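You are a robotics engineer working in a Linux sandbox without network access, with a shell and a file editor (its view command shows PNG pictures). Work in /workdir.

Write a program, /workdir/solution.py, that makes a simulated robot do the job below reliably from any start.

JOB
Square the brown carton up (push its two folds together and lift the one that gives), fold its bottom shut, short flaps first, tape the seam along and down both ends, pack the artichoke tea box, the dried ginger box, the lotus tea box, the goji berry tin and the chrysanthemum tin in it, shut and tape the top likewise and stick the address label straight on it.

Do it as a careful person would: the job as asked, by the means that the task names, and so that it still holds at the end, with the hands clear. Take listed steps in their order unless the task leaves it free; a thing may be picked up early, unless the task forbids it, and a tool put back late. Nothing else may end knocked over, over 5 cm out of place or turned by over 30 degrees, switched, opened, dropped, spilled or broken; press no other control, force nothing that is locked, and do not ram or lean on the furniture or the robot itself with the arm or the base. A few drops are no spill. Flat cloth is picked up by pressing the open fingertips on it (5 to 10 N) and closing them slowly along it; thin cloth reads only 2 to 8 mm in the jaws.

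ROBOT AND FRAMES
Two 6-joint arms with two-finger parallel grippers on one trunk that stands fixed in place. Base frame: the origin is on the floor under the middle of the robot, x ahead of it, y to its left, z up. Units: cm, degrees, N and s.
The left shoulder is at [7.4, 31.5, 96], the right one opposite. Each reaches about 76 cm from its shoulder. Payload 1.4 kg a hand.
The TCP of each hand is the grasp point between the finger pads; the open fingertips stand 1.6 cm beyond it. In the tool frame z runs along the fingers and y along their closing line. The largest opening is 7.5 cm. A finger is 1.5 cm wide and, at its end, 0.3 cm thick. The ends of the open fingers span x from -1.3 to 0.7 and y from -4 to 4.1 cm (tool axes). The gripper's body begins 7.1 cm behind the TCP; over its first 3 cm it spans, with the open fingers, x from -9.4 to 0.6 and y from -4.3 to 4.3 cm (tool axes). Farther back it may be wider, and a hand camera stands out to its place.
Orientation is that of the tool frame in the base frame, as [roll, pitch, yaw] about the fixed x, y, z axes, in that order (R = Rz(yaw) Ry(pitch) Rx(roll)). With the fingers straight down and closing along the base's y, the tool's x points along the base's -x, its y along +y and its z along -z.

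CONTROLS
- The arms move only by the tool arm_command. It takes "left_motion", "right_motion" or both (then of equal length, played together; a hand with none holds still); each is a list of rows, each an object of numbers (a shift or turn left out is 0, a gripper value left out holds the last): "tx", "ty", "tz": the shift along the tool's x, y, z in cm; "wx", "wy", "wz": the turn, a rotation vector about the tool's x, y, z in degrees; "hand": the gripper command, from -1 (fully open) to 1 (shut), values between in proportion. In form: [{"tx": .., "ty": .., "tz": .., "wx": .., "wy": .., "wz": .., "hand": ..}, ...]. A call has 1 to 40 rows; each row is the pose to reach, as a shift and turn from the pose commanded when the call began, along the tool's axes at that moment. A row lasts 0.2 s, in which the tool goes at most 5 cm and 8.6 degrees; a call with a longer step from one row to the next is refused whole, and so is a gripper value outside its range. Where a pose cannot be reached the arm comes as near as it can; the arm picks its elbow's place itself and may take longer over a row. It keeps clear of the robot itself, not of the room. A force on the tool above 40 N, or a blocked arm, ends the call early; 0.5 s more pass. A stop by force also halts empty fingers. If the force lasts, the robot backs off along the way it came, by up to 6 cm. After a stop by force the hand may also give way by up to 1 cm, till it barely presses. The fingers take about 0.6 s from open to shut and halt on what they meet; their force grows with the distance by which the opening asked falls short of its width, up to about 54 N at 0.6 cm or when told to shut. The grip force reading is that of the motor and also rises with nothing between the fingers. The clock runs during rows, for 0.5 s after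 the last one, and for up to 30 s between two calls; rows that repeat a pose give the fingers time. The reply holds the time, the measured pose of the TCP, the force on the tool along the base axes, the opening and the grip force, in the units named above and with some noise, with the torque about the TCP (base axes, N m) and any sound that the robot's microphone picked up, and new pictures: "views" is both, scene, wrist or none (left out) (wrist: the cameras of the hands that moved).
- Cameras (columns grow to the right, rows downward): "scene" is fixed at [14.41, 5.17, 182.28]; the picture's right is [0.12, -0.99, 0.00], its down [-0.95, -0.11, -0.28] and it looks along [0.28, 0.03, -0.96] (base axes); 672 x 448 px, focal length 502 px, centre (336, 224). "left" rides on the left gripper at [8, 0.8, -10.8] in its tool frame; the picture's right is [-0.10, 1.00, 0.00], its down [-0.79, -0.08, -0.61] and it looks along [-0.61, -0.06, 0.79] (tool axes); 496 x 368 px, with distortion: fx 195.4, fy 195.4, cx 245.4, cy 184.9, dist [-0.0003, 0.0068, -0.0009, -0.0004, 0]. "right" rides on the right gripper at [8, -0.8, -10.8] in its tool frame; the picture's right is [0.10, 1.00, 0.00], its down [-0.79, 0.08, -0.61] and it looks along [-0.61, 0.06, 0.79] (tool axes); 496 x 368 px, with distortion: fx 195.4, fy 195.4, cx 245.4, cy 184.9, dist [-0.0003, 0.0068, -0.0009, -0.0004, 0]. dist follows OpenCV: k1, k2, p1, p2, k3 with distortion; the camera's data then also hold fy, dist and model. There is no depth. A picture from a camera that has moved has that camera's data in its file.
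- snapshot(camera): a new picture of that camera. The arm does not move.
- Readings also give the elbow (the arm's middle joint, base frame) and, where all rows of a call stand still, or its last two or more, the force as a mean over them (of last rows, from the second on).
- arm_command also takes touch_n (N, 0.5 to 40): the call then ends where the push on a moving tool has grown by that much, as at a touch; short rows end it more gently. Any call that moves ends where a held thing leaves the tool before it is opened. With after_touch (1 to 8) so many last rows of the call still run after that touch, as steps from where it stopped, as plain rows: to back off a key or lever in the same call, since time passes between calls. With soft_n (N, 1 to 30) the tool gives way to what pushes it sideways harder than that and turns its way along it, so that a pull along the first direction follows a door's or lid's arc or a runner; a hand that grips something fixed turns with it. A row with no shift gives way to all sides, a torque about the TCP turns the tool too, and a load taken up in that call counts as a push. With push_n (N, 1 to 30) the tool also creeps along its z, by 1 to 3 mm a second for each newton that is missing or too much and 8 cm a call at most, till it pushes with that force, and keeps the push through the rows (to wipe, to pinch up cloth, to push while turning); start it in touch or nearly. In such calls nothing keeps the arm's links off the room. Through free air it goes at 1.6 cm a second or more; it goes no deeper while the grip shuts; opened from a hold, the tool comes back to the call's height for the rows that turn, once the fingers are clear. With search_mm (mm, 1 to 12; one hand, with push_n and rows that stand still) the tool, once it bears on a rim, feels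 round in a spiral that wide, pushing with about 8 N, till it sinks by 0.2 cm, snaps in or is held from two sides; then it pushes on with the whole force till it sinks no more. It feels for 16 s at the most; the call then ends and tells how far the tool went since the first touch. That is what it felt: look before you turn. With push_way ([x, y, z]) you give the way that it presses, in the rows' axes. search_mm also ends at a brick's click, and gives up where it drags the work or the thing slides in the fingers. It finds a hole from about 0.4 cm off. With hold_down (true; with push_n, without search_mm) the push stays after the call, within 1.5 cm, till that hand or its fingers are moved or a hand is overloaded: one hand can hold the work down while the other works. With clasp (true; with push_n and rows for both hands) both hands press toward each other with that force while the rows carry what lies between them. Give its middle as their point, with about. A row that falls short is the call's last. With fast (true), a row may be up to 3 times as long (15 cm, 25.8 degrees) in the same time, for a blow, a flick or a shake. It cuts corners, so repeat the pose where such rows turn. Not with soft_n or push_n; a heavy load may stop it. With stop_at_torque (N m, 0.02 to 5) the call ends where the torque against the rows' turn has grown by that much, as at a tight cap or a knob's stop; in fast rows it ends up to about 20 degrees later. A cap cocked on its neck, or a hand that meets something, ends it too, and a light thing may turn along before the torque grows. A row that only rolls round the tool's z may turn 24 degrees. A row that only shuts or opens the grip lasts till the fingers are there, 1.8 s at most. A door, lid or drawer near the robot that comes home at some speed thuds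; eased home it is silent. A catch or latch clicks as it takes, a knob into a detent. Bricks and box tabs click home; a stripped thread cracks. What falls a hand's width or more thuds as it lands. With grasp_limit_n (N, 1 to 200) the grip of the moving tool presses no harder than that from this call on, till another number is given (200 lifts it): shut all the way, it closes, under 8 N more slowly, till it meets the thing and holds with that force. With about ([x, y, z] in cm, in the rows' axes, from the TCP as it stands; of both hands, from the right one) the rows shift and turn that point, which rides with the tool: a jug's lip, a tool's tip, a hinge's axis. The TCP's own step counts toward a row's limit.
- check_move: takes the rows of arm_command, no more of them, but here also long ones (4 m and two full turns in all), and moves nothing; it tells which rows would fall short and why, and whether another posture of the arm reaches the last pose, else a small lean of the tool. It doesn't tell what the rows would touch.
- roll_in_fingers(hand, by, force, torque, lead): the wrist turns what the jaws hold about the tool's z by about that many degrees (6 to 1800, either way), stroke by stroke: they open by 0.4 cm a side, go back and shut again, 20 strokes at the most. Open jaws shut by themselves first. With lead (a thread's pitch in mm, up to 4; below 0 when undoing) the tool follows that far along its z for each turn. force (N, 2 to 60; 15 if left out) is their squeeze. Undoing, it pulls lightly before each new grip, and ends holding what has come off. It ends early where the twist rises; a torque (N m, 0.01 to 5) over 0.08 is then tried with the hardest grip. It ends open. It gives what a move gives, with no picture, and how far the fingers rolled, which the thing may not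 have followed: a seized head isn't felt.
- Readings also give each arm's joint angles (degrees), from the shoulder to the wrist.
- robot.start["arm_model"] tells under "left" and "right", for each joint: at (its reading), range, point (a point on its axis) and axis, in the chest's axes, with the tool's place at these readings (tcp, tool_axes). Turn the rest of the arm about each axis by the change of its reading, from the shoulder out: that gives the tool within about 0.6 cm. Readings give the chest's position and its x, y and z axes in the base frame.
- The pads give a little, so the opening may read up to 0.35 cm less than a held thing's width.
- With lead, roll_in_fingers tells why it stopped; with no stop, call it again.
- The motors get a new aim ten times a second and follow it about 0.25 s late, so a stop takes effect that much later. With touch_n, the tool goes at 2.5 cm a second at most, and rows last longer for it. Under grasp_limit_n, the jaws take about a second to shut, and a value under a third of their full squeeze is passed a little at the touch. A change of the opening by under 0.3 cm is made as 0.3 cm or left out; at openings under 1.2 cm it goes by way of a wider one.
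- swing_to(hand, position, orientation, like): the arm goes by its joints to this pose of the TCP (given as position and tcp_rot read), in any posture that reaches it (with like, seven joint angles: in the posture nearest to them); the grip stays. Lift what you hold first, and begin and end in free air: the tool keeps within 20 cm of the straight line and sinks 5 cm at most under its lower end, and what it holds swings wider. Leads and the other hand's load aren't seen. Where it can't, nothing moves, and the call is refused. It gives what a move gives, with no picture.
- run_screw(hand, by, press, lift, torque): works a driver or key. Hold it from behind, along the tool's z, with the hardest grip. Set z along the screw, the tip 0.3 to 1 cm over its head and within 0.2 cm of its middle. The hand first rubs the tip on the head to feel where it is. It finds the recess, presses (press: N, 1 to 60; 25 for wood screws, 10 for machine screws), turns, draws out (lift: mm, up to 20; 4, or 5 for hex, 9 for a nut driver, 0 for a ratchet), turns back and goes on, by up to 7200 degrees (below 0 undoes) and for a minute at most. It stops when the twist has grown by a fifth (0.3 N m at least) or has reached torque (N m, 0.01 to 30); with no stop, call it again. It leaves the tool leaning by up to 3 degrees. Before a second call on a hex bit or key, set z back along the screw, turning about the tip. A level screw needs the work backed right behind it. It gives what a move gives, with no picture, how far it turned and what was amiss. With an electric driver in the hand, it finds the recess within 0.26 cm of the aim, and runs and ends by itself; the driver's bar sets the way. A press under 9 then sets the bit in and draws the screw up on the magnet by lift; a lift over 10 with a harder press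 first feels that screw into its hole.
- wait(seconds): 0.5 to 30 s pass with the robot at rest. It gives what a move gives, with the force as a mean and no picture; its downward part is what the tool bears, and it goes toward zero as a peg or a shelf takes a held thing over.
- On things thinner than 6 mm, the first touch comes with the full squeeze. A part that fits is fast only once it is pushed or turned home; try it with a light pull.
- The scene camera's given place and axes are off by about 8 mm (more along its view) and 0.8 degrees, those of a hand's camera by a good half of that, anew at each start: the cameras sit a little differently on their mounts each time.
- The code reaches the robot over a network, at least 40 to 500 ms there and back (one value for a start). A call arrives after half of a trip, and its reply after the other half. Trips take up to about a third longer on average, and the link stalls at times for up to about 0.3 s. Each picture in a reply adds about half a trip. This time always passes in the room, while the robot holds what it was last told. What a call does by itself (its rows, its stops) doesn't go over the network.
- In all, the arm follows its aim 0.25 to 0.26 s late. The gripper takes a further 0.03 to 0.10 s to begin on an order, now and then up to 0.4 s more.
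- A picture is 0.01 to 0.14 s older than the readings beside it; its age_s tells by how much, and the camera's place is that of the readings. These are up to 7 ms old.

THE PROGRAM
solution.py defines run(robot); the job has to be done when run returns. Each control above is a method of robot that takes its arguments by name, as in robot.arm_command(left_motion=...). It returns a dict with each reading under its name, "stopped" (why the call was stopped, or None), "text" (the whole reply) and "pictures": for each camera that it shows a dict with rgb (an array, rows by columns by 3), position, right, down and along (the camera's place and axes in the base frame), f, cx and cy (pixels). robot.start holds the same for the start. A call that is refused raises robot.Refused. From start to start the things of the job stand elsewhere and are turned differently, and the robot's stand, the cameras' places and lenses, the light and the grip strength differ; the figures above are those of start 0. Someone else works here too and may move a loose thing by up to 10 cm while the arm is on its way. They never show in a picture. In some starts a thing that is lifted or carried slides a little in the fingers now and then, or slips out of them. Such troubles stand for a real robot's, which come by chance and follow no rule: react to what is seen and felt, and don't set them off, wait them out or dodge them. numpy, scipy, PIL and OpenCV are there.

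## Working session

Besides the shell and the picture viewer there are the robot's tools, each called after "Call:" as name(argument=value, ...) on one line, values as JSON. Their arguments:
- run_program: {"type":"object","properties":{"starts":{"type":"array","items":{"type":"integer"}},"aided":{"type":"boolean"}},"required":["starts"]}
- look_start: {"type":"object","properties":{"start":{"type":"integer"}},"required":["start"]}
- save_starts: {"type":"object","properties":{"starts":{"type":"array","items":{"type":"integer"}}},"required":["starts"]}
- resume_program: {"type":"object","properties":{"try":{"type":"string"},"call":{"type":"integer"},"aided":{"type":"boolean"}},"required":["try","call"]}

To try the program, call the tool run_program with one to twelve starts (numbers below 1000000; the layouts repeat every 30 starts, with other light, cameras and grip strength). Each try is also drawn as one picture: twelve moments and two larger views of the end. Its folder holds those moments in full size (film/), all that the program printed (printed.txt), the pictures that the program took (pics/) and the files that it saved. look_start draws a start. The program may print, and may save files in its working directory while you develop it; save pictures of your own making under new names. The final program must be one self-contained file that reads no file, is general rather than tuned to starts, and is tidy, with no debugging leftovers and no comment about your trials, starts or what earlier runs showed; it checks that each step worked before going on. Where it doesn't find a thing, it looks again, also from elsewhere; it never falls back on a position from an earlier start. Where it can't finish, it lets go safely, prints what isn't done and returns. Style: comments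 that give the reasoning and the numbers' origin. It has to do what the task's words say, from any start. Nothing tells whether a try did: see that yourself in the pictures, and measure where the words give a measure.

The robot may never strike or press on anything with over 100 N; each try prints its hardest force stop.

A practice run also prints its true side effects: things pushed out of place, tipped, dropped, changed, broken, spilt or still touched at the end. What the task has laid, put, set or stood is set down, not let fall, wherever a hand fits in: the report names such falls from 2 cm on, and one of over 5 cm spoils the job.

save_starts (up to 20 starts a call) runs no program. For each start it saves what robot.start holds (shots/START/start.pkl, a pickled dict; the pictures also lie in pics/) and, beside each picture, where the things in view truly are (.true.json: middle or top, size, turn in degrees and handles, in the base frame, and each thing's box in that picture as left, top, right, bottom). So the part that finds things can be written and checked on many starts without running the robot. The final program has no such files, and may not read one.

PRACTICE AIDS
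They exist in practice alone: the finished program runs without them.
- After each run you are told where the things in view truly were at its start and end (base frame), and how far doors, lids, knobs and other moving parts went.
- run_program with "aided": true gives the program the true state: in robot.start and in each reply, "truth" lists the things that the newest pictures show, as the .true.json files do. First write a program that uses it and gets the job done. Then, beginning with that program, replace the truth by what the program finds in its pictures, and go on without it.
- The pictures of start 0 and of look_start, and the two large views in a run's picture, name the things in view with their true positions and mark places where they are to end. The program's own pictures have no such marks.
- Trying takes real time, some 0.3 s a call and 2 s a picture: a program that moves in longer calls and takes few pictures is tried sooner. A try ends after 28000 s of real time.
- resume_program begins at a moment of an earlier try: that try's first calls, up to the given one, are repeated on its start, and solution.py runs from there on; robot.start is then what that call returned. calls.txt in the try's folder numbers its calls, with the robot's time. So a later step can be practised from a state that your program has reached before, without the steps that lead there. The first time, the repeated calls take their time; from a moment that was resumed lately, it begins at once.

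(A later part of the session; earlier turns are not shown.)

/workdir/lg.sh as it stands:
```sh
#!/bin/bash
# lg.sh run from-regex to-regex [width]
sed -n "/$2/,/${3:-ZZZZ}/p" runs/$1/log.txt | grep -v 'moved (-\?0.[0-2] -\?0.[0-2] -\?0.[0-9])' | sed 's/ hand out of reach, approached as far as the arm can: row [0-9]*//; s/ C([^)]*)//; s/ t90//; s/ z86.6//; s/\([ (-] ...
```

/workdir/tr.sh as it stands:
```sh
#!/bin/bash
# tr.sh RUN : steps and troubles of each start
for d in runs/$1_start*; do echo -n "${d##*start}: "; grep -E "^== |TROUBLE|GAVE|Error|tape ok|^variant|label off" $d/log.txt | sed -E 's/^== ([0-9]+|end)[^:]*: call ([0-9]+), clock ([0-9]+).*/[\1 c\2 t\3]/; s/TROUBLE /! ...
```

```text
truly, at the start (base frame, cm): brown carton middle [41.7, -3.0, 74.2], turned -88.0 degrees; artichoke tea box middle [60.0, 26.5, 76.8], turned -90.0 degrees; brown carton inside top [37.3, -3.2, 81.8], turned -88.0 degrees; dried ginger box middle [52.6, 26.5, 76.8], turned -90.0 degrees; lotus tea box middle [45.2, 26.5, 76.8], turned -90.0 degrees; goji berry tin middle [57.8, 15.7, 76.8], turned -90.0 degrees; chrysanthemum tin middle [47.8, 15.7, 76.8], turned -90.0 degrees; address label middle [45.3, -36.8, 81.5], turned -85.0 degrees; label feeder middle [47.9, -36.6, 77.7], turned -85.0 degrees; brown carton right bottom flap middle [34.0, -21.9, 74.4], turned to -0.0 degrees (shut 90.0, open 0.0); water cooler cool paddle middle [59.3, 54.5, 80.1], turned to -0.0 degrees (shut 0.0, open 22.0); brown carton back bottom flap middle [33.5, -18.4, 75.1], turned to 0.0 degrees (shut 90.0, open 0.0); water cooler cold paddle middle [59.3, 65.5, 80.1], turned to -0.0 degrees (shut 0.0, open 22.0); brown carton right wall middle [42.5, -21.6, 74.4], turned to 2.0 degrees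 (shut 90.0, open 0.0); brown carton back wall middle [42.3, -18.0, 75.1], turned to 178.0 degrees (shut 90.0, open 0.0); red tape gun middle [34.3, 25.3, 76.9], turned -90.0 degrees
truly, at the end (base frame, cm): brown carton middle [46.0, -6.0, 79.2], turned -122.0 degrees; address label middle [42.1, -3.1, 84.5], turned -32.0 degrees; red tape gun middle [34.6, 25.6, 76.9], turned -88.0 degrees; label feeder middle [47.9, -36.6, 77.7], turned -85.0 degrees; brown carton right wall middle [33.8, -11.2, 79.2], turned to 92.4 degrees (shut 90.0, open 0.0); brown carton right top flap middle [35.9, -8.0, 83.9], turned to 90.0 degrees (shut 90.0, open 0.0); brown carton left top flap middle [43.5, 4.6, 83.9], turned to 90.0 degrees (shut 90.0, open 0.0); herb order board middle [52.9, 21.5, 74.4], turned -90.0 degrees; brown carton left wall middle [45.6, 7.8, 79.2], turned to 92.4 degrees (shut 90.0, open 0.0); brown carton back top flap middle [36.6, 0.6, 84.3], turned to 90.2 degrees (shut 90.0, open 0.0); brown carton front top flap middle [42.8, -4.0, 84.3], turned to 90.3 degrees (shut 90.0, open 0.0); brown carton back wall middle [33.4, 2.7, 79.2], turned to 87.6 degrees (shut 90.0, open 0.0); water cooler cool paddle middle [59.3, 54.5, 80.1], turned to -0.0 degrees (shut 0.0, open 22.0)
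truly, parts that move: brown carton right bottom flap turns from 90 (shut) to 0 (open) degrees: -0 at the start, -1 to 131.4 on the way, 89.7 at the end; water cooler cool paddle turns from 0 (shut) to 22 (open) degrees: -0 at the start, -0 to -0 on the way, -0 at the end; brown carton back bottom flap turns from 90 (shut) to 0 (open) degrees: 0 at the start, -20.4 to 90.3 on the way, 90 at the end; water cooler cold paddle turns from 0 (shut) to 22 (open) degrees: -0 at the start, -0 to -0 on the way, -0 at the end; brown carton right wall turns from 90 (shut) to 0 (open) degrees: 2 at the start, 2 to 135 on the way, 92.4 at the end; brown carton back wall turns from 90 (shut) to 0 (open) degrees: 178 at the start, 45 to 178 on the way, 87.6 at the end; brown carton back top flap turns from 90 (shut) to 0 (open) degrees: 0 at the start, -0.2 to 90.3 on the way, 90.2 at the end; brown carton left wall turns from 90 (shut) to 0 (open) degrees: 2 at the start, 2 to 118.9 on the way, 92.4 at the end

start 142: the program ran to its end; ended at 788 s after 472 calls; force stops 0; side effects: none; picture: runs/055_start142/film.png
truly, at the start (base frame, cm): brown carton middle [41.8, 11.0, 74.2], turned -90.0 degrees; artichoke tea box middle [60.0, 41.5, 76.8], turned -90.0 degrees; brown carton inside top [37.3, 11.0, 81.8], turned -90.0 degrees; dried ginger box middle [52.6, 41.5, 76.8], turned -90.0 degrees; lotus tea box middle [45.2, 41.5, 76.8], turned -90.0 degrees; goji berry tin middle [57.8, 30.7, 76.8], turned -90.0 degrees; chrysanthemum tin middle [47.8, 30.7, 76.8], turned -90.0 degrees; address label middle [52.7, -21.5, 81.5], turned -90.0 degrees; brown carton back bottom flap middle [32.9, -4.0, 75.1], turned to 0.0 degrees (shut 90.0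, open 0.0); brown carton front bottom flap middle [32.9, 11.0, 74.2], turned to 0.0 degrees (shut 90.0, open 0.0); brown carton back wall middle [41.8, -4.0, 75.1], turned to 178.0 degrees (shut 90.0, open 0.0); brown carton left bottom flap middle [33.3, 14.5, 74.8], turned to 0.0 degrees (shut 90.0, open 0.0); brown carton left wall middle [41.8, 14.5, 74.8], turned to 2.0 degrees (shut 90.0, open 0.0); brown carton back top flap middle [50.7, -4.0, 75.1], turned to 0.0 degrees (shut 90.0, open 0.0); brown carton front top flap middle [50.7, 11.0, 74.2], turned to 0.0 degrees (shut 90.0, open 0.0); brown carton left top flap middle [50.3, 14.5, 74.8], turned to 0.0 degrees (shut 90.0, open 0.0)
truly, at the end (base frame, cm): brown carton middle [47.1, 4.8, 79.2], turned -119.0 degrees; address label middle [43.0, 7.0, 84.5], turned -28.0 degrees; red tape gun middle [34.8, 39.8, 76.9], turned -90.0 degrees; brown carton left top flap middle [43.9, 14.9, 83.9], turned to 90.0 degrees (shut 90.0, open 0.0); brown carton back top flap middle [36.9, 10.2, 84.3], turned to 90.2 degrees (shut 90.0, open 0.0); brown carton back wall middle [33.6, 12.1, 79.2], turned to 90.9 degrees (shut 90.0, open 0.0); brown carton left wall middle [45.7, 18.2, 79.2], turned to 89.1 degrees (shut 90.0, open 0.0); herb order board middle [52.8, 36.5, 74.4], turned -90.0 degrees; brown carton front top flap middle [43.8, 6.7, 84.3], turned to 90.3 degrees (shut 90.0, open 0.0); label feeder middle [55.3, -21.5, 77.7], turned -90.0 degrees; brown carton right top flap middle [36.7, 2.0, 83.9], turned to 90.0 degrees (shut 90.0, open 0.0); brown carton right wall middle [34.9, -1.4, 79.2], turned to 89.1 degrees (shut 90.0, open 0.0)
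truly, parts that move: brown carton back bottom flap turns from 90 (shut) to 0 (open) degrees: 0 at the start, -20.9 to 90.3 on the way, 90 at the end; brown carton front bottom flap turns from 90 (shut) to 0 (open) degrees: 0 at the start, -1.1 to 90.3 on the way, 90 at the end; brown carton back wall turns from 90 (shut) to 0 (open) degrees: 178 at the start, 45 to 178 on the way, 90.9 at the end; brown carton left bottom flap turns from 90 (shut) to 0 (open) degrees: 0 at the start, -0.3 to 128.2 on the way, 89.7 at the end; brown carton left wall turns from 90 (shut) to 0 (open) degrees: 2 at the start, 2 to 124.8 on the way, 89.1 at the end; brown carton back top flap turns from 90 (shut) to 0 (open) degrees: 0 at the start, -0.4 to 90.3 on the way, 90.2 at the end; brown carton front top flap turns from 90 (shut) to 0 (open) degrees: 0 at the start, -19.2 to 90.3 on the way, 90.3 at the end; brown carton left top flap turns from 90 (shut) to 0 (open) degrees: 0 at the start, -3 to 126.6 on the way, 90 at the end

start 143: the program ran to its end; ended at 1184 s after 598 calls; force stops 0; side effects: none; picture: runs/055_start143/film.png
truly, at the start (base frame, cm): brown carton middle [41.0, -0.1, 74.2], turned -75.0 degrees; artichoke tea box middle [60.0, 30.3, 76.8], turned -90.0 degrees; brown carton inside top [36.7, -1.3, 81.8], turned -75.0 degrees; dried ginger box middle [52.6, 30.4, 76.8], turned -90.0 degrees; lotus tea box middle [45.2, 30.4, 76.8], turned -90.0 degrees; goji berry tin middle [57.8, 19.6, 76.8], turned -90.0 degrees; chrysanthemum tin middle [47.8, 19.6, 76.8], turned -90.0 degrees; address label middle [51.3, -31.3, 81.5], turned -85.0 degrees; red tape gun middle [34.3, 29.0, 76.9], turned -90.0 degrees; herb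 order board middle [52.8, 25.4, 74.4], turned -90.0 degrees; brown carton right bottom flap middle [37.6, -20.2, 74.4], turned to -0.0 degrees (shut 90.0, open 0.0); label feeder middle [53.9, -31.1, 77.7], turned -85.0 degrees; brown carton back bottom flap middle [36.3, -16.9, 75.1], turned to 0.0 degrees (shut 90.0, open 0.0); brown carton left wall middle [40.1, 3.3, 74.8], turned to 2.0 degrees (shut 90.0, open 0.0); brown carton left top flap middle [48.2, 5.5, 74.8], turned to 0.0 degrees (shut 90.0, open 0.0); brown carton left bottom flap middle [31.9, 1.0, 74.8], turned to 0.0 degrees (shut 90.0, open 0.0)
truly, at the end (base frame, cm): brown carton middle [45.8, -1.6, 79.2], turned -120.0 degrees; address label middle [41.4, 1.3, 84.5], turned -26.0 degrees; red tape gun middle [34.7, 29.3, 76.9], turned -89.0 degrees; brown carton left top flap middle [42.8, 8.9, 83.9], turned to 89.9 degrees (shut 90.0, open 0.0); label feeder middle [53.9, -31.1, 77.7], turned -85.0 degrees; brown carton right wall middle [33.7, -7.2, 79.2], turned to 92.4 degrees (shut 90.0, open 0.0); brown carton back top flap middle [36.1, 4.7, 84.3], turned to 90.2 degrees (shut 90.0, open 0.0); brown carton right top flap middle [35.7, -4.0, 83.9], turned to 89.9 degrees (shut 90.0, open 0.0); brown carton back wall middle [32.8, 6.6, 79.2], turned to 87.6 degrees (shut 90.0, open 0.0); brown carton left wall middle [44.8, 12.2, 79.2], turned to 92.4 degrees (shut 90.0, open 0.0); herb order board middle [52.8, 25.4, 74.4], turned -90.0 degrees; brown carton front top flap middle [42.5, 0.3, 84.3], turned to 90.2 degrees (shut 90.0, open 0.0)
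truly, parts that move: brown carton right bottom flap turns from 90 (shut) to 0 (open) degrees: -0 at the start, -1.2 to 134 on the way, 89.7 at the end; brown carton back bottom flap turns from 90 (shut) to 0 (open) degrees: 0 at the start, -20 to 90.3 on the way, 90.2 at the end; brown carton left wall turns from 90 (shut) to 0 (open) degrees: 2 at the start, 2 to 117.4 on the way, 92.4 at the end; brown carton left top flap turns from 90 (shut) to 0 (open) degrees: 0 at the start, -3.2 to 126.2 on the way, 89.9 at the end; brown carton left bottom flap turns from 90 (shut) to 0 (open) degrees: 0 at the start, 0 to 124.5 on the way, 89.7 at the end; brown carton back wall turns from 90 (shut) to 0 (open) degrees: 178 at the start, 45 to 178 on the way, 87.6 at the end; brown carton front bottom flap turns from 90 (shut) to 0 (open) degrees: 0 at the start, 0 to 90.3 on the way, 90 at the end; brown carton back top flap turns from 90 (shut) to 0 (open) degrees: 0 at the start, -1.2 to 90.3 on the way, 90.2 at the end

start 144: the program ran to its end; ended at 981 s after 446 calls; force stops 0; side effects: none; picture: runs/055_start144/film.png
truly, at the start (base frame, cm): brown carton middle [41.0, 0.7, 74.2], turned -94.0 degrees; artichoke tea box middle [64.9, 40.9, 76.8], turned -90.0 degrees; brown carton inside top [36.6, 0.9, 81.8], turned -94.0 degrees; dried ginger box middle [57.5, 40.9, 76.8], turned -90.0 degrees; lotus tea box middle [50.1, 40.9, 76.8], turned -90.0 degrees; goji berry tin middle [62.7, 30.1, 76.8], turned -90.0 degrees; chrysanthemum tin middle [52.7, 30.1, 76.8], turned -90.0 degrees; address label middle [54.9, -32.1, 81.5], turned -94.0 degrees; red tape gun middle [39.3, 29.0, 76.9], turned -90.0 degrees; brown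 carton right bottom flap middle [31.3, -17.3, 74.4], turned to -0.0 degrees (shut 90.0, open 0.0); brown carton right wall middle [39.8, -17.8, 74.4], turned to 2.0 degrees (shut 90.0, open 0.0); brown carton back bottom flap middle [31.2, -13.7, 75.1], turned to 0.0 degrees (shut 90.0, open 0.0); brown carton back wall middle [40.0, -14.3, 75.1], turned to 178.0 degrees (shut 90.0, open 0.0); label feeder middle [57.5, -32.2, 77.7], turned -94.0 degrees; brown carton left bottom flap middle [32.8, 4.7, 74.8], turned to 0.0 degrees (shut 90.0, open 0.0); brown carton back top flap middle [48.9, -14.9, 75.1], turned to 0.0 degrees (shut 90.0, open 0.0)
truly, at the end (base frame, cm): brown carton middle [48.9, -3.9, 79.2], turned -124.0 degrees; address label middle [45.2, -1.1, 84.5], turned -33.0 degrees; red tape gun middle [39.6, 29.4, 76.9], turned -89.0 degrees; brown carton right wall middle [36.4, -8.7, 79.2], turned to 92.0 degrees (shut 90.0, open 0.0); brown carton right top flap middle [38.7, -5.6, 83.9], turned to 90.0 degrees (shut 90.0, open 0.0); label feeder middle [57.5, -32.3, 77.7], turned -93.0 degrees; brown carton left top flap middle [46.7, 6.8, 83.9], turned to 90.0 degrees (shut 90.0, open 0.0); brown carton back wall middle [36.4, 5.1, 79.2], turned to 88.0 degrees (shut 90.0, open 0.0); brown carton back top flap middle [39.6, 3.0, 84.3], turned to 90.2 degrees (shut 90.0, open 0.0); herb order board middle [57.7, 35.9, 74.4], turned -90.0 degrees; brown carton left wall middle [48.9, 9.9, 79.2], turned to 92.0 degrees (shut 90.0, open 0.0); brown carton front top flap middle [45.7, -1.8, 84.3], turned to 90.3 degrees (shut 90.0, open 0.0)
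truly, parts that move: brown carton right bottom flap turns from 90 (shut) to 0 (open) degrees: -0 at the start, -0.8 to 131.4 on the way, 89.7 at the end; brown carton right wall turns from 90 (shut) to 0 (open) degrees: 2 at the start, 2 to 135 on the way, 92 at the end; brown carton back bottom flap turns from 90 (shut) to 0 (open) degrees: 0 at the start, -21.7 to 90.3 on the way, 90 at the end; brown carton back wall turns from 90 (shut) to 0 (open) degrees: 178 at the start, 45 to 178 on the way, 88 at the end; brown carton left bottom flap turns from 90 (shut) to 0 (open) degrees: 0 at the start, 0 to 127.9 on the way, 89.7 at the end; brown carton back top flap turns from 90 (shut) to 0 (open) degrees: 0 at the start, -0.2 to 90.3 on the way, 90.2 at the end; brown carton right top flap turns from 90 (shut) to 0 (open) degrees: -0 at the start, -1.8 to 129.3 on the way, 90 at the end; brown carton left wall turns from 90 (shut) to 0 (open) degrees: 2 at the start, 2 to 117.1 on the way, 92 at the end

start 146: the program ran to its end; ended at 805 s after 472 calls; force stops 0; side effects: none; picture: runs/055_start146/film.png
truly, at the start (base frame, cm): brown carton middle [46.8, 1.0, 74.2], turned -90.0 degrees; artichoke tea box middle [65.0, 31.5, 76.8], turned -90.0 degrees; brown carton inside top [42.3, 1.0, 81.8], turned -90.0 degrees; dried ginger box middle [57.6, 31.5, 76.8], turned -90.0 degrees; lotus tea box middle [50.2, 31.5, 76.8], turned -90.0 degrees; goji berry tin middle [62.8, 20.7, 76.8], turned -90.0 degrees; chrysanthemum tin middle [52.8, 20.7, 76.8], turned -90.0 degrees; address label middle [57.7, -31.5, 81.5], turned -90.0 degrees; brown carton back bottom flap middle [37.9, -14.0, 75.1], turned to 0.0 degrees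 (shut 90.0, open 0.0); brown carton front bottom flap middle [37.9, 1.0, 74.2], turned to 0.0 degrees (shut 90.0, open 0.0); brown carton left bottom flap middle [38.3, 4.5, 74.8], turned to 0.0 degrees (shut 90.0, open 0.0); brown carton back wall middle [46.8, -14.0, 75.1], turned to 178.0 degrees (shut 90.0, open 0.0); brown carton left wall middle [46.8, 4.5, 74.8], turned to 2.0 degrees (shut 90.0, open 0.0); brown carton back top flap middle [55.7, -14.0, 75.1], turned to 0.0 degrees (shut 90.0, open 0.0); brown carton front top flap middle [55.7, 1.0, 74.2], turned to 0.0 degrees (shut 90.0, open 0.0); brown carton left top flap middle [55.3, 4.5, 74.8], turned to 0.0 degrees (shut 90.0, open 0.0)
truly, at the end (base frame, cm): brown carton middle [49.0, -4.1, 79.2], turned -122.0 degrees; address label middle [45.2, -1.1, 84.5], turned -32.0 degrees; red tape gun middle [39.7, 29.4, 76.9], turned -89.0 degrees; brown carton right wall middle [36.8, -9.2, 79.2], turned to 92.4 degrees (shut 90.0, open 0.0); brown carton right top flap middle [38.9, -6.1, 83.9], turned to 90.0 degrees (shut 90.0, open 0.0); brown carton left top flap middle [46.5, 6.6, 83.9], turned to 90.0 degrees (shut 90.0, open 0.0); brown carton back top flap middle [39.6, 2.6, 84.3], turned to 90.2 degrees (shut 90.0, open 0.0); brown carton back wall middle [36.4, 4.6, 79.2], turned to 87.6 degrees (shut 90.0, open 0.0); brown carton left wall middle [48.6, 9.7, 79.2], turned to 92.4 degrees (shut 90.0, open 0.0); label feeder middle [60.3, -31.5, 77.7], turned -90.0 degrees; herb order board middle [57.8, 26.5, 74.4], turned -90.0 degrees; brown carton front top flap middle [45.8, -2.1, 84.3], turned to 90.3 degrees (shut 90.0, open 0.0)
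truly, parts that move: brown carton back bottom flap turns from 90 (shut) to 0 (open) degrees: 0 at the start, -21.6 to 90.3 on the way, 90 at the end; brown carton front bottom flap turns from 90 (shut) to 0 (open) degrees: 0 at the start, -0.2 to 90.3 on the way, 90 at the end; brown carton left bottom flap turns from 90 (shut) to 0 (open) degrees: 0 at the start, 0 to 124.5 on the way, 89.7 at the end; brown carton back wall turns from 90 (shut) to 0 (open) degrees: 178 at the start, 45 to 178 on the way, 87.6 at the end; brown carton left wall turns from 90 (shut) to 0 (open) degrees: 2 at the start, 2 to 113.4 on the way, 92.4 at the end; brown carton back top flap turns from 90 (shut) to 0 (open) degrees: 0 at the start, -1.2 to 90.3 on the way, 90.2 at the end; brown carton front top flap turns from 90 (shut) to 0 (open) degrees: 0 at the start, -19.1 to 90.3 on the way, 90.3 at the end; brown carton left top flap turns from 90 (shut) to 0 (open) degrees: 0 at the start, -4.2 to 127.3 on the way, 90 at the end

start 147: the program ran to its end; ended at 867 s after 473 calls; force stops 0; side effects: none; picture: runs/055_start147/film.png
truly, at the start (base frame, cm): brown carton middle [46.8, 1.0, 74.2], turned -90.0 degrees; artichoke tea box middle [65.0, 31.5, 76.8], turned -90.0 degrees; brown carton inside top [42.3, 1.0, 81.8], turned -90.0 degrees; dried ginger box middle [57.6, 31.5, 76.8], turned -90.0 degrees; lotus tea box middle [50.2, 31.5, 76.8], turned -90.0 degrees; goji berry tin middle [62.8, 20.7, 76.8], turned -90.0 degrees; chrysanthemum tin middle [52.8, 20.7, 76.8], turned -90.0 degrees; address label middle [57.7, -31.5, 81.5], turned -90.0 degrees; brown carton back bottom flap middle [37.9, -14.0, 75.1], turned to 0.0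 degrees (shut 90.0, open 0.0); brown carton front bottom flap middle [37.9, 1.0, 74.2], turned to 0.0 degrees (shut 90.0, open 0.0); brown carton left bottom flap middle [38.3, 4.5, 74.8], turned to 0.0 degrees (shut 90.0, open 0.0); brown carton back wall middle [46.8, -14.0, 75.1], turned to 178.0 degrees (shut 90.0, open 0.0); brown carton left wall middle [46.8, 4.5, 74.8], turned to 2.0 degrees (shut 90.0, open 0.0); brown carton back top flap middle [55.7, -14.0, 75.1], turned to 0.0 degrees (shut 90.0, open 0.0); brown carton front top flap middle [55.7, 1.0, 74.2], turned to 0.0 degrees (shut 90.0, open 0.0); brown carton left top flap middle [55.3, 4.5, 74.8], turned to 0.0 degrees (shut 90.0, open 0.0)
truly, at the end (base frame, cm): brown carton middle [49.4, -3.0, 79.2], turned -123.0 degrees; address label middle [45.6, -0.2, 84.5], turned -33.0 degrees; red tape gun middle [39.7, 29.7, 76.9], turned -89.0 degrees; brown carton right wall middle [36.9, -8.1, 79.2], turned to 91.0 degrees (shut 90.0, open 0.0); brown carton right top flap middle [39.1, -4.9, 83.9], turned to 90.0 degrees (shut 90.0, open 0.0); brown carton back wall middle [36.6, 5.6, 79.2], turned to 89.0 degrees (shut 90.0, open 0.0); brown carton back top flap middle [39.8, 3.5, 84.3], turned to 90.2 degrees (shut 90.0, open 0.0); brown carton left top flap middle [47.0, 7.5, 83.9], turned to 90.0 degrees (shut 90.0, open 0.0); label feeder middle [60.3, -31.5, 77.7], turned -90.0 degrees; brown carton left wall middle [49.1, 10.7, 79.2], turned to 91.0 degrees (shut 90.0, open 0.0); brown carton front top flap middle [46.2, -0.9, 84.3], turned to 90.3 degrees (shut 90.0, open 0.0); herb order board middle [57.8, 26.5, 74.4], turned -90.0 degrees
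truly, parts that move: brown carton back bottom flap turns from 90 (shut) to 0 (open) degrees: 0 at the start, -21.4 to 90.3 on the way, 90 at the end; brown carton front bottom flap turns from 90 (shut) to 0 (open) degrees: 0 at the start, 0 to 90.3 on the way, 90 at the end; brown carton left bottom flap turns from 90 (shut) to 0 (open) degrees: 0 at the start, 0 to 124.8 on the way, 89.7 at the end; brown carton back wall turns from 90 (shut) to 0 (open) degrees: 178 at the start, 45 to 178 on the way, 89 at the end; brown carton left wall turns from 90 (shut) to 0 (open) degrees: 2 at the start, 2 to 114.7 on the way, 91 at the end; brown carton back top flap turns from 90 (shut) to 0 (open) degrees: 0 at the start, -1 to 90.3 on the way, 90.2 at the end; brown carton front top flap turns from 90 (shut) to 0 (open) degrees: 0 at the start, -15.3 to 90.3 on the way, 90.3 at the end; brown carton left top flap turns from 90 (shut) to 0 (open) degrees: 0 at the start, -1.6 to 100.1 on the way, 90 at the end

start 148: the program ran to its end; ended at 1002 s after 522 calls; force stops 1, the hardest at 40 N; side effects: none; picture: runs/055_start148/film.png
truly, at the start (base frame, cm): brown carton middle [46.8, 1.0, 74.2], turned -90.0 degrees; artichoke tea box middle [65.0, 31.5, 76.8], turned -90.0 degrees; brown carton inside top [42.3, 1.0, 81.8], turned -90.0 degrees; dried ginger box middle [57.6, 31.5, 76.8], turned -90.0 degrees; lotus tea box middle [50.2, 31.5, 76.8], turned -90.0 degrees; goji berry tin middle [62.8, 20.7, 76.8], turned -90.0 degrees; chrysanthemum tin middle [52.8, 20.7, 76.8], turned -90.0 degrees; address label middle [57.7, -31.5, 81.5], turned -90.0 degrees; red tape gun middle [39.3, 29.0, 76.9], turned -90.0 degrees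; brown carton left bottom flap middle [38.3, 4.5, 74.8], turned to 0.0 degrees (shut 90.0, open 0.0); brown carton right bottom flap middle [38.3, -17.5, 74.4], turned to -0.0 degrees (shut 90.0, open 0.0); brown carton front bottom flap middle [37.9, 1.0, 74.2], turned to 0.0 degrees (shut 90.0, open 0.0); brown carton left wall middle [46.8, 4.5, 74.8], turned to 2.0 degrees (shut 90.0, open 0.0); brown carton back bottom flap middle [37.9, -14.0, 75.1], turned to 0.0 degrees (shut 90.0, open 0.0); herb order board middle [57.8, 26.5, 74.4], turned -90.0 degrees; label feeder middle [60.3, -31.5, 77.7], turned -90.0 degrees
truly, at the end (base frame, cm): brown carton middle [49.3, -2.5, 79.2], turned -122.0 degrees; address label middle [45.3, 0.1, 84.5], turned -31.0 degrees; red tape gun middle [38.9, 29.3, 76.9], turned -90.0 degrees; brown carton right wall middle [36.8, -7.9, 79.2], turned to 90.1 degrees (shut 90.0, open 0.0); brown carton right top flap middle [38.9, -4.7, 83.9], turned to 89.8 degrees (shut 90.0, open 0.0); label feeder middle [60.3, -31.5, 77.7], turned -90.0 degrees; brown carton back wall middle [36.3, 5.6, 79.2], turned to 89.9 degrees (shut 90.0, open 0.0); brown carton back top flap middle [39.5, 3.6, 84.3], turned to 89.9 degrees (shut 90.0, open 0.0); brown carton left top flap middle [46.6, 7.8, 83.9], turned to 89.8 degrees (shut 90.0, open 0.0); brown carton front top flap middle [46.0, -0.5, 84.3], turned to 90.1 degrees (shut 90.0, open 0.0); brown carton left wall middle [48.7, 11.0, 79.2], turned to 90.1 degrees (shut 90.0, open 0.0); herb order board middle [57.8, 26.5, 74.4], turned -90.0 degrees
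truly, parts that move: brown carton left bottom flap turns from 90 (shut) to 0 (open) degrees: 0 at the start, 0 to 124.5 on the way, 89.7 at the end; brown carton right bottom flap turns from 90 (shut) to 0 (open) degrees: -0 at the start, -0 to 131.4 on the way, 89.7 at the end; brown carton front bottom flap turns from 90 (shut) to 0 (open) degrees: 0 at the start, -0.5 to 90.3 on the way, 90 at the end; brown carton left wall turns from 90 (shut) to 0 (open) degrees: 2 at the start, 2 to 94.6 on the way, 90.1 at the end; brown carton back bottom flap turns from 90 (shut) to 0 (open) degrees: 0 at the start, -18.9 to 90.3 on the way, 90 at the end; brown carton back wall turns from 90 (shut) to 0 (open) degrees: 178 at the start, 45 to 178 on the way, 89.9 at the end; brown carton back top flap turns from 90 (shut) to 0 (open) degrees: 0 at the start, -0.9 to 90.3 on the way, 89.9 at the end; brown carton right wall turns from 90 (shut) to 0 (open) degrees: 2 at the start, 2 to 135 on the way, 90.1 at the end

start 389: the program ran to its end; ended at 1000 s after 475 calls; force stops 0; side effects: none; picture: runs/055_start389/film.png
truly, at the start (base frame, cm): brown carton middle [46.8, 1.0, 74.2], turned -90.0 degrees; artichoke tea box middle [65.0, 31.5, 76.8], turned -90.0 degrees; brown carton inside top [42.3, 1.0, 81.8], turned -90.0 degrees; dried ginger box middle [57.6, 31.5, 76.8], turned -90.0 degrees; lotus tea box middle [50.2, 31.5, 76.8], turned -90.0 degrees; goji berry tin middle [62.8, 20.7, 76.8], turned -90.0 degrees; chrysanthemum tin middle [52.8, 20.7, 76.8], turned -90.0 degrees; address label middle [57.7, -31.5, 81.5], turned -90.0 degrees; brown carton right bottom flap middle [38.3, -17.5, 74.4], turned to -0.0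 degrees (shut 90.0, open 0.0); red tape gun middle [39.3, 29.0, 76.9], turned -90.0 degrees; brown carton back bottom flap middle [37.9, -14.0, 75.1], turned to 0.0 degrees (shut 90.0, open 0.0); label feeder middle [60.3, -31.5, 77.7], turned -90.0 degrees; brown carton back wall middle [46.8, -14.0, 75.1], turned to 178.0 degrees (shut 90.0, open 0.0); brown carton back top flap middle [55.7, -14.0, 75.1], turned to 0.0 degrees (shut 90.0, open 0.0)
truly, at the end (base frame, cm): brown carton middle [49.5, -4.1, 79.2], turned -124.0 degrees; address label middle [45.9, -1.1, 84.5], turned -34.0 degrees; red tape gun middle [39.6, 28.5, 76.9], turned -89.0 degrees; brown carton right wall middle [37.0, -8.8, 79.2], turned to 91.6 degrees (shut 90.0, open 0.0); brown carton right top flap middle [39.2, -5.7, 83.9], turned to 90.0 degrees (shut 90.0, open 0.0); brown carton back wall middle [37.1, 5.0, 79.2], turned to 88.4 degrees (shut 90.0, open 0.0); brown carton back top flap middle [40.2, 2.8, 84.3], turned to 90.2 degrees (shut 90.0, open 0.0); brown carton left top flap middle [47.4, 6.6, 83.9], turned to 90.0 degrees (shut 90.0, open 0.0); brown carton left wall middle [49.6, 9.7, 79.2], turned to 91.6 degrees (shut 90.0, open 0.0); herb order board middle [57.8, 26.5, 74.4], turned -90.0 degrees; label feeder middle [60.3, -31.5, 77.7], turned -90.0 degrees; brown carton front top flap middle [46.4, -1.9, 84.3], turned to 90.3 degrees (shut 90.0, open 0.0)
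truly, parts that move: brown carton right bottom flap turns from 90 (shut) to 0 (open) degrees: -0 at the start, -0.7 to 133.8 on the way, 89.7 at the end; brown carton back bottom flap turns from 90 (shut) to 0 (open) degrees: 0 at the start, -21.5 to 90.3 on the way, 90 at the end; brown carton back wall turns from 90 (shut) to 0 (open) degrees: 178 at the start, 45 to 178 on the way, 88.4 at the end; brown carton back top flap turns from 90 (shut) to 0 (open) degrees: 0 at the start, -1.2 to 90.3 on the way, 90.2 at the end; brown carton left bottom flap turns from 90 (shut) to 0 (open) degrees: 0 at the start, 0 to 123.2 on the way, 89.7 at the end; brown carton right wall turns from 90 (shut) to 0 (open) degrees: 2 at the start, 2 to 135 on the way, 91.6 at the end; brown carton left wall turns from 90 (shut) to 0 (open) degrees: 2 at the start, 2 to 116.4 on the way, 91.6 at the end; brown carton left top flap turns from 90 (shut) to 0 (open) degrees: 0 at the start, -3.4 to 129.8 on the way, 90 at the end

start 141: the program ran to its end; ended at 823 s after 501 calls; force stops 0; side effects: none; picture: runs/055_start141/film.png
truly, at the start (base frame, cm): brown carton middle [36.4, 4.1, 74.2], turned -84.0 degrees; artichoke tea box middle [55.0, 36.5, 76.8], turned -90.0 degrees; brown carton inside top [32.0, 3.7, 81.8], turned -84.0 degrees; dried ginger box middle [47.6, 36.5, 76.8], turned -90.0 degrees; lotus tea box middle [40.2, 36.5, 76.8], turned -90.0 degrees; goji berry tin middle [52.8, 25.7, 76.8], turned -90.0 degrees; chrysanthemum tin middle [42.8, 25.7, 76.8], turned -90.0 degrees; address label middle [44.5, -27.7, 81.5], turned -93.0 degrees; brown carton front bottom flap middle [27.6, 3.2, 74.2], turned to 0.0 degrees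 (shut 90.0, open 0.0); brown carton left bottom flap middle [27.6, 6.8, 74.8], turned to 0.0 degrees (shut 90.0, open 0.0); brown carton left wall middle [36.1, 7.6, 74.8], turned to 2.0 degrees (shut 90.0, open 0.0); brown carton back bottom flap middle [29.1, -11.7, 75.1], turned to 0.0 degrees (shut 90.0, open 0.0); brown carton back wall middle [37.9, -10.8, 75.1], turned to 178.0 degrees (shut 90.0, open 0.0); brown carton left top flap middle [44.5, 8.4, 74.8], turned to 0.0 degrees (shut 90.0, open 0.0); brown carton front top flap middle [45.3, 5.0, 74.2], turned to 0.0 degrees (shut 90.0, open 0.0); brown carton back top flap middle [46.7, -9.9, 75.1], turned to 0.0 degrees (shut 90.0, open 0.0)
truly, at the end (base frame, cm): brown carton middle [44.8, 4.0, 79.2], turned -114.0 degrees; address label middle [41.6, 6.4, 84.5], turned -25.0 degrees; red tape gun middle [30.1, 34.4, 76.9], turned -89.0 degrees; brown carton left top flap middle [40.7, 14.2, 83.9], turned to 90.0 degrees (shut 90.0, open 0.0); brown carton left wall middle [42.4, 17.6, 79.2], turned to 92.4 degrees (shut 90.0, open 0.0); brown carton back top flap middle [34.5, 9.2, 84.3], turned to 90.2 degrees (shut 90.0, open 0.0); label feeder middle [47.1, -27.8, 77.7], turned -93.0 degrees; brown carton back wall middle [31.0, 10.8, 79.2], turned to 87.6 degrees (shut 90.0, open 0.0); herb order board middle [47.8, 31.5, 74.4], turned -90.0 degrees; brown carton front top flap middle [41.3, 5.5, 84.3], turned to 90.3 degrees (shut 90.0, open 0.0); brown carton right top flap middle [35.0, 0.6, 83.9], turned to 90.0 degrees (shut 90.0, open 0.0); brown carton right wall middle [33.3, -2.8, 79.2], turned to 92.4 degrees (shut 90.0, open 0.0)
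truly, parts that move: brown carton front bottom flap turns from 90 (shut) to 0 (open) degrees: 0 at the start, -2.1 to 90.3 on the way, 90 at the end; brown carton left bottom flap turns from 90 (shut) to 0 (open) degrees: 0 at the start, -1.3 to 130.3 on the way, 89.7 at the end; brown carton left wall turns from 90 (shut) to 0 (open) degrees: 2 at the start, 2 to 118.3 on the way, 92.4 at the end; brown carton back bottom flap turns from 90 (shut) to 0 (open) degrees: 0 at the start, -21 to 90.3 on the way, 90 at the end; brown carton back wall turns from 90 (shut) to 0 (open) degrees: 178 at the start, 45 to 178 on the way, 87.6 at the end; brown carton left top flap turns from 90 (shut) to 0 (open) degrees: 0 at the start, -4.1 to 124.6 on the way, 90 at the end; brown carton front top flap turns from 90 (shut) to 0 (open) degrees: 0 at the start, -19.9 to 90.3 on the way, 90.3 at the end; brown carton back top flap turns from 90 (shut) to 0 (open) degrees: 0 at the start, -1 to 90.3 on the way, 90.2 at the end
```

```bash
cd /workdir; ./tr.sh 055 | sed -E 's/\[([0-9]+) c[0-9]+ t[0-9]+\]/\1/g' | cut -c1-700; grep -h "^tape " runs/055*/log.txt | cut -c1-60 | paste - - | head -30
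```

```text
123: 2 3 4 5 6 7 8 9 10 11 12 13 !roller has left its way !roller has left its way !roller has left its way !roller has left its way !roller has left its way GAVE UP roller has left its way clock 1040 
133: 2 3 4 5 6 7 8 9 10 11 12 13 14 15 label off 0.4 crooked 0.9 True [end c502 t866] 
134: 2 3 4 !roller has left its way 5 6 7 8 9 10 11 12 13 14 15 label off 0.4 crooked 0.4 True [end c491 t805] 
137: 2 3 4 5 6 7 8 9 10 11 12 13 14 15 label off 0.3 crooked 0.5 True [end c464 t1031] 
141: 2 3 4 5 6 7 8 9 10 11 12 13 14 15 label off 0.9 crooked 0.9 True [end c501 t823] 
142: 2 3 4 5 6 7 8 9 10 11 12 13 14 15 label off 0.0 crooked 1.3 True [end c472 t788] 
143: 2 3 4 5 6 7 8 9 10 11 !artichoke tea box is not between fingers 12 13 14 15 label off 0.0 crooked 0.0 False !label does not lie straight on carton label off 0.0 crooked 0.0 False !label does not lie straight on carton label off 0.0 crooked 0.0 False !label does not lie straight on carton label off 0.0 crooked 0.0 False !label does not lie straight on carton label off 0.0 crooked 0.0 False !label does not lie straight on carton GAVE UP label does not lie straight on carton clock 1173 
144: 2 3 4 5 6 7 8 9 10 11 12 13 14 15 label off 0.1 crooked 1.3 True [end c446 t981] 
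146: 2 3 4 5 6 7 8 9 10 11 12 13 14 15 label off 0.3 crooked 0.4 True [end c472 t805] 
147: 2 3 4 5 6 7 8 9 10 11 12 13 14 15 label off 0.2 crooked 0.4 True [end c473 t867] 
148: 2 3 4 !tape does not hold flaps 5 6 7 8 9 10 11 12 13 14 15 label off 0.1 crooked 1.0 True [end c522 t1002] 
389: 2 3 4 5 6 7 8 9 10 11 12 13 14 15 label off 0.3 crooked 0.0 True [end c475 t1000] 
tape 7777766677777777666777 887888 877887	tape 2000000037722122112881 000000 888878
tape 3000000037712222111881 000000 888999	tape 3000000037612222112881 000000 988888
tape 3000000026712221112881 000000 888998	tape 6656666666566666566766 778777 888988
tape 7666776777666777777776 877887 888987	tape 7777767777777777777777 545555 899888
tape 7788777777777777777777 777877 887888	tape 6667666667766666666677 777767 998988
tape 7777666666777766666666 888888 997887	tape 7777666766677777667776 888888 777777
tape 7777777777677777777777 777777 888988	tape 8887777777778877777777 765655 999998
tape 7778787877788787887777 777787 778878	tape 5555567788755522667786 777777 888888
tape 5555555766765566666666 666676 788888	tape 5656665567755666655667 777777 998998
tape 6676556666677766666666 777777 888987	tape 7777777777777777777777 766665 899999
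tape 7777777777787777777777 777766 999988	tape 6777776666676667766666 665555 789999
tape 7778777777777776777777 566766 888878	tape 7776766666666777666666 556556 778678
tape 7777777777777777776777 777777 899978	tape 7777777777777777777777 666656 899999
tape 7777777777777777787777 777888 988998	
```

```bash
cd /workdir && ./lg.sh 055_start123 "== 12" | cut -c1-200 | head -70
```

```text
== 12 folding the top shut: call 330, clock 579, cpu 93.0
334  see carton q0.70/312  (38.1 4.5 -33.6) sh91 f[0,0,-9,-2] D(.4 .5 .6) ftf=-8
336 pinched |l(.1 -.1 .3) w0.27 D(.4 .4 .6) ftf=-8
338 rolled right |l(-.1 -.1 .1) w0.27 D(.3 .4 -.6) ftf=-8 rtf=39
345  see carton q0.72/342  (39.8 3.2 -31.4) sh91 f[0,0,-8,16] D(.3 .4 .4) ftf=-8 rtf=16
347 pinched |l(0 -.1 .2) w0.25 D(.3 .5 .4) ftf=-8 rtf=16
349 rolled left |l(.0 -.2 .2) w0.25 D(.2 .5 .4) ltf=39 ftf=-8 rtf=16
356  see carton q0.76/363  (39.7 3.2 -30.8) sh92 f[0,17,-8,16] D(.4 .5 .8) ltf=17 ftf=-8 rtf=16
358 short45 |l(-.2 .2 0) |r(.0 -.3 -.1) D(.4 .5 .8) ltf=45 ftf=-8 rtf=44 (4.1 4.1)
359 short85 |l(-.1 .2 .3) |r(-.1 -.2 .0) D(.4 .5 .8) ltf=83 ftf=-8 rtf=86 (4.5 4.2)
360 short126 |l(-.1 .1 .2) |r(-.1 -.3 -.1) D(.4 .5 .8) ltf=124 ftf=-8 rtf=130 (4.7 3.9)
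365  see carton q0.77/288 1/3 (39.7 3.2 -31.0) sh92 f[-1,64,-8,66] D(.4 .5 1.0) ltf=64 ftf=-8 rtf=67
368 pinched |l(.3 -.5 2.1) |r(.0 .1 .1) w0.27 D(.4 .5 1.0) ltf=86 ftf=-8 rtf=74
369 rolled near |l(.5 -.5 1.4) |r(0 .3 .2) w0.27 D(.1 .2 3.0) btf=36 ltf=93 ftf=-8 rtf=83
371 rolled near |l(-.2 -.4 -.3) |r(.5 .4 .1) w0.27 D(.5 .1 1.0) btf=57 ftf=-12 rtf=86
373 unrolled |l(-.2 -.4 -.3) |r(.0 .2 .1) w3.22 D(.6 .1 1.0) btf=63 ftf=-8 rtf=87
374 near90 |l(-.2 -.4 -.3) |r(-.4 0 .0) w3.21 D(.6 .1 1.0) ftf=-8 6.5
380  see carton q0.76/325 0/4 (39.8 3.0 -30.7) sh91 f[90,90,-8,90] D(.4 .2 .7) ftf=-8
382 pinched |l(0 -.4 .5) |r(0 .1 .2) w0.25 D(.4 .2 .7) ftf=-8
383 rolled far |l(0 -.4 .5) |r(-.4 .1 0) w0.25 D(.4 .2 .7) ftf=60
385 unrolled |l(0 -.4 .5) |r(0 0 .0) w3.22 D(.4 .2 .7) ftf=66
386 far90 |l(0 -.3 .5) |r(.3 .0 .2) w3.21 D(.4 .2 .7)  6.5
390  see carton q0.79/301 0/4 (39.6 2.7 -29.2) sh90 f[90,90,90,90] D(.4 .5 -.8) 
== 13 taping the top: call 391, clock 678, cpu 105.2
grasp gun [0 0 0] ease 5.1, 5.4
394  see tape g q0.96/208  (28.0 15.6 76.9 -93.5) D(.5 -.2 .0 1.5)
395 round |l(.0 .0 .2) w4.98 |r(.3 -.1 .3) w3.21 D(.4 .5 -.4)  tape gun
397  see tape g q0.95/180  (28.0 15.6 76.9 -93.7) D(.5 -.2 .0 1.7)
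404  see carton q0.84/251  (39.6 2.6 -29.4) sh90 f[90,90,90,90] D(.5 .6 -.6) 
404  see tape g q0.76/122  slid(.1 0 .2 -.2 -.4 -.1)
   >> 406  heard: rip, snap
410  see carton q0.75/203 0/4 (39.6 2.7 -29.1) sh90 f[90,90,90,90] D(.4 .5 -.9) btf=78 ftf=78
414  see carton q0.65/192  (39.7 3.0 -29.5) sh90 f[90,90,90,90] D(.5 .3 -.5) btf=78 ftf=78
414  see tape g q0.83/115  slid(-.1 .0 .2 -.3 -.9 .2)
   >> 416  heard: rip, rip
417 ran right |l(-.6 -1.2 -1.1) |r(.4 .0 .0) D(.5 .3 -.5) btf=79 (-1.1 -11.6 .4)
   >> 418  heard: snap
TROUBLE the roller has left its way
427  see tape g q0.96/208  (29.3 15.0 76.9 -89.7) D(.3 -.1 .0 .7)
432  see carton q0.72/276  (39.9 2.6 -32.2) sh89 f[90,90,90,90] D(.4 -.1 1.2) btf=79
436  see carton q0.73/361 2/4 (39.8 2.4 -32.0) sh88 f[79,90,90,90] D(.4 .0 1.0) btf=79
  tail right 888888888888898
440  see carton q0.74/368 2/4 (39.8 2.5 -31.7) sh88 f[77,90,90,90] D(.4 .0 .7) btf=79
  tail left 000000003767777
tape 2000000037722122112881 000000 888878
grasp gun [0 0 0] ease 5.2, 5.3
443  see tape g q0.96/213  (29.4 15.0 76.9 -89.6) D(.3 0 .0 .6)
444 round |l(.1 -.1 .2) w4.98 D(.4 .0 .7) btf=79 tape gun
446  see tape g q0.94/177  (29.3 15.0 76.9 -89.6) D(.3 0 .0 .6)
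453  see carton q0.65/195  (39.8 2.5 -31.6) sh87 f[90,90,90,90] D(.5 .0 .6) btf=79
453  see tape g q0.79/112  slid(-.2 .0 .3 -.2 -.4 .3)
   >> 455  heard: rip, rip
456 ran right |l(-.5 -1.2 -1.1) |r(.3 .0 -.1) D(.5 .0 .5) btf=79 (-.9 -11.6 .4)
   >> 457  heard: snap
TROUBLE the roller has left its way
466  see tape g q0.97/210  (29.6 15.1 76.9 -89.3) D(.5 0 .0 1.3)
471  see carton q0.70/273  (39.9 1.9 -33.0) sh87 f[90,90,90,90] D(.4 0 1.0) btf=79
475  see carton q0.78/360 2/4 (39.8 1.8 -32.8) sh86 f[80,90,90,90] D(.4 .1 .8) btf=79
  tail right 678889999999999
479  see carton q0.79/390 2/4 (39.8 1.8 -32.6) sh86 f[79,90,88,90] D(.4 .1 .6) btf=79
  tail left 000000003777777
tape 3000000037712222111881 000000 888999
grasp gun [0 0 0] ease 5.2, 5.3
482  see tape g q0.96/213  (29.6 15.1 76.9 -89.2) D(.5 -.1 .0 1.2)
483 round |l(0 0 .3) w4.97 D(.4 .1 .7) btf=79 tape gun
485  see tape g q0.92/179  (29.6 15.1 76.9 -89.3) D(.5 -.1 .0 1.3)
492  see carton q0.62/188  (39.8 1.8 -32.6) sh86 f[90,90,90,90] D(.4 .1 .6) btf=79
492  see tape g q0.79/111  slid(-.2 .0 .2 -.1 -.5 .0)
   >> 494  heard: rip, rip
495 ran right |l(-.7 -1.4 -1.2) |r(.3 .1 -.1) D(.4 .1 .6) btf=79 (-1.1 -11.9 .3)
```

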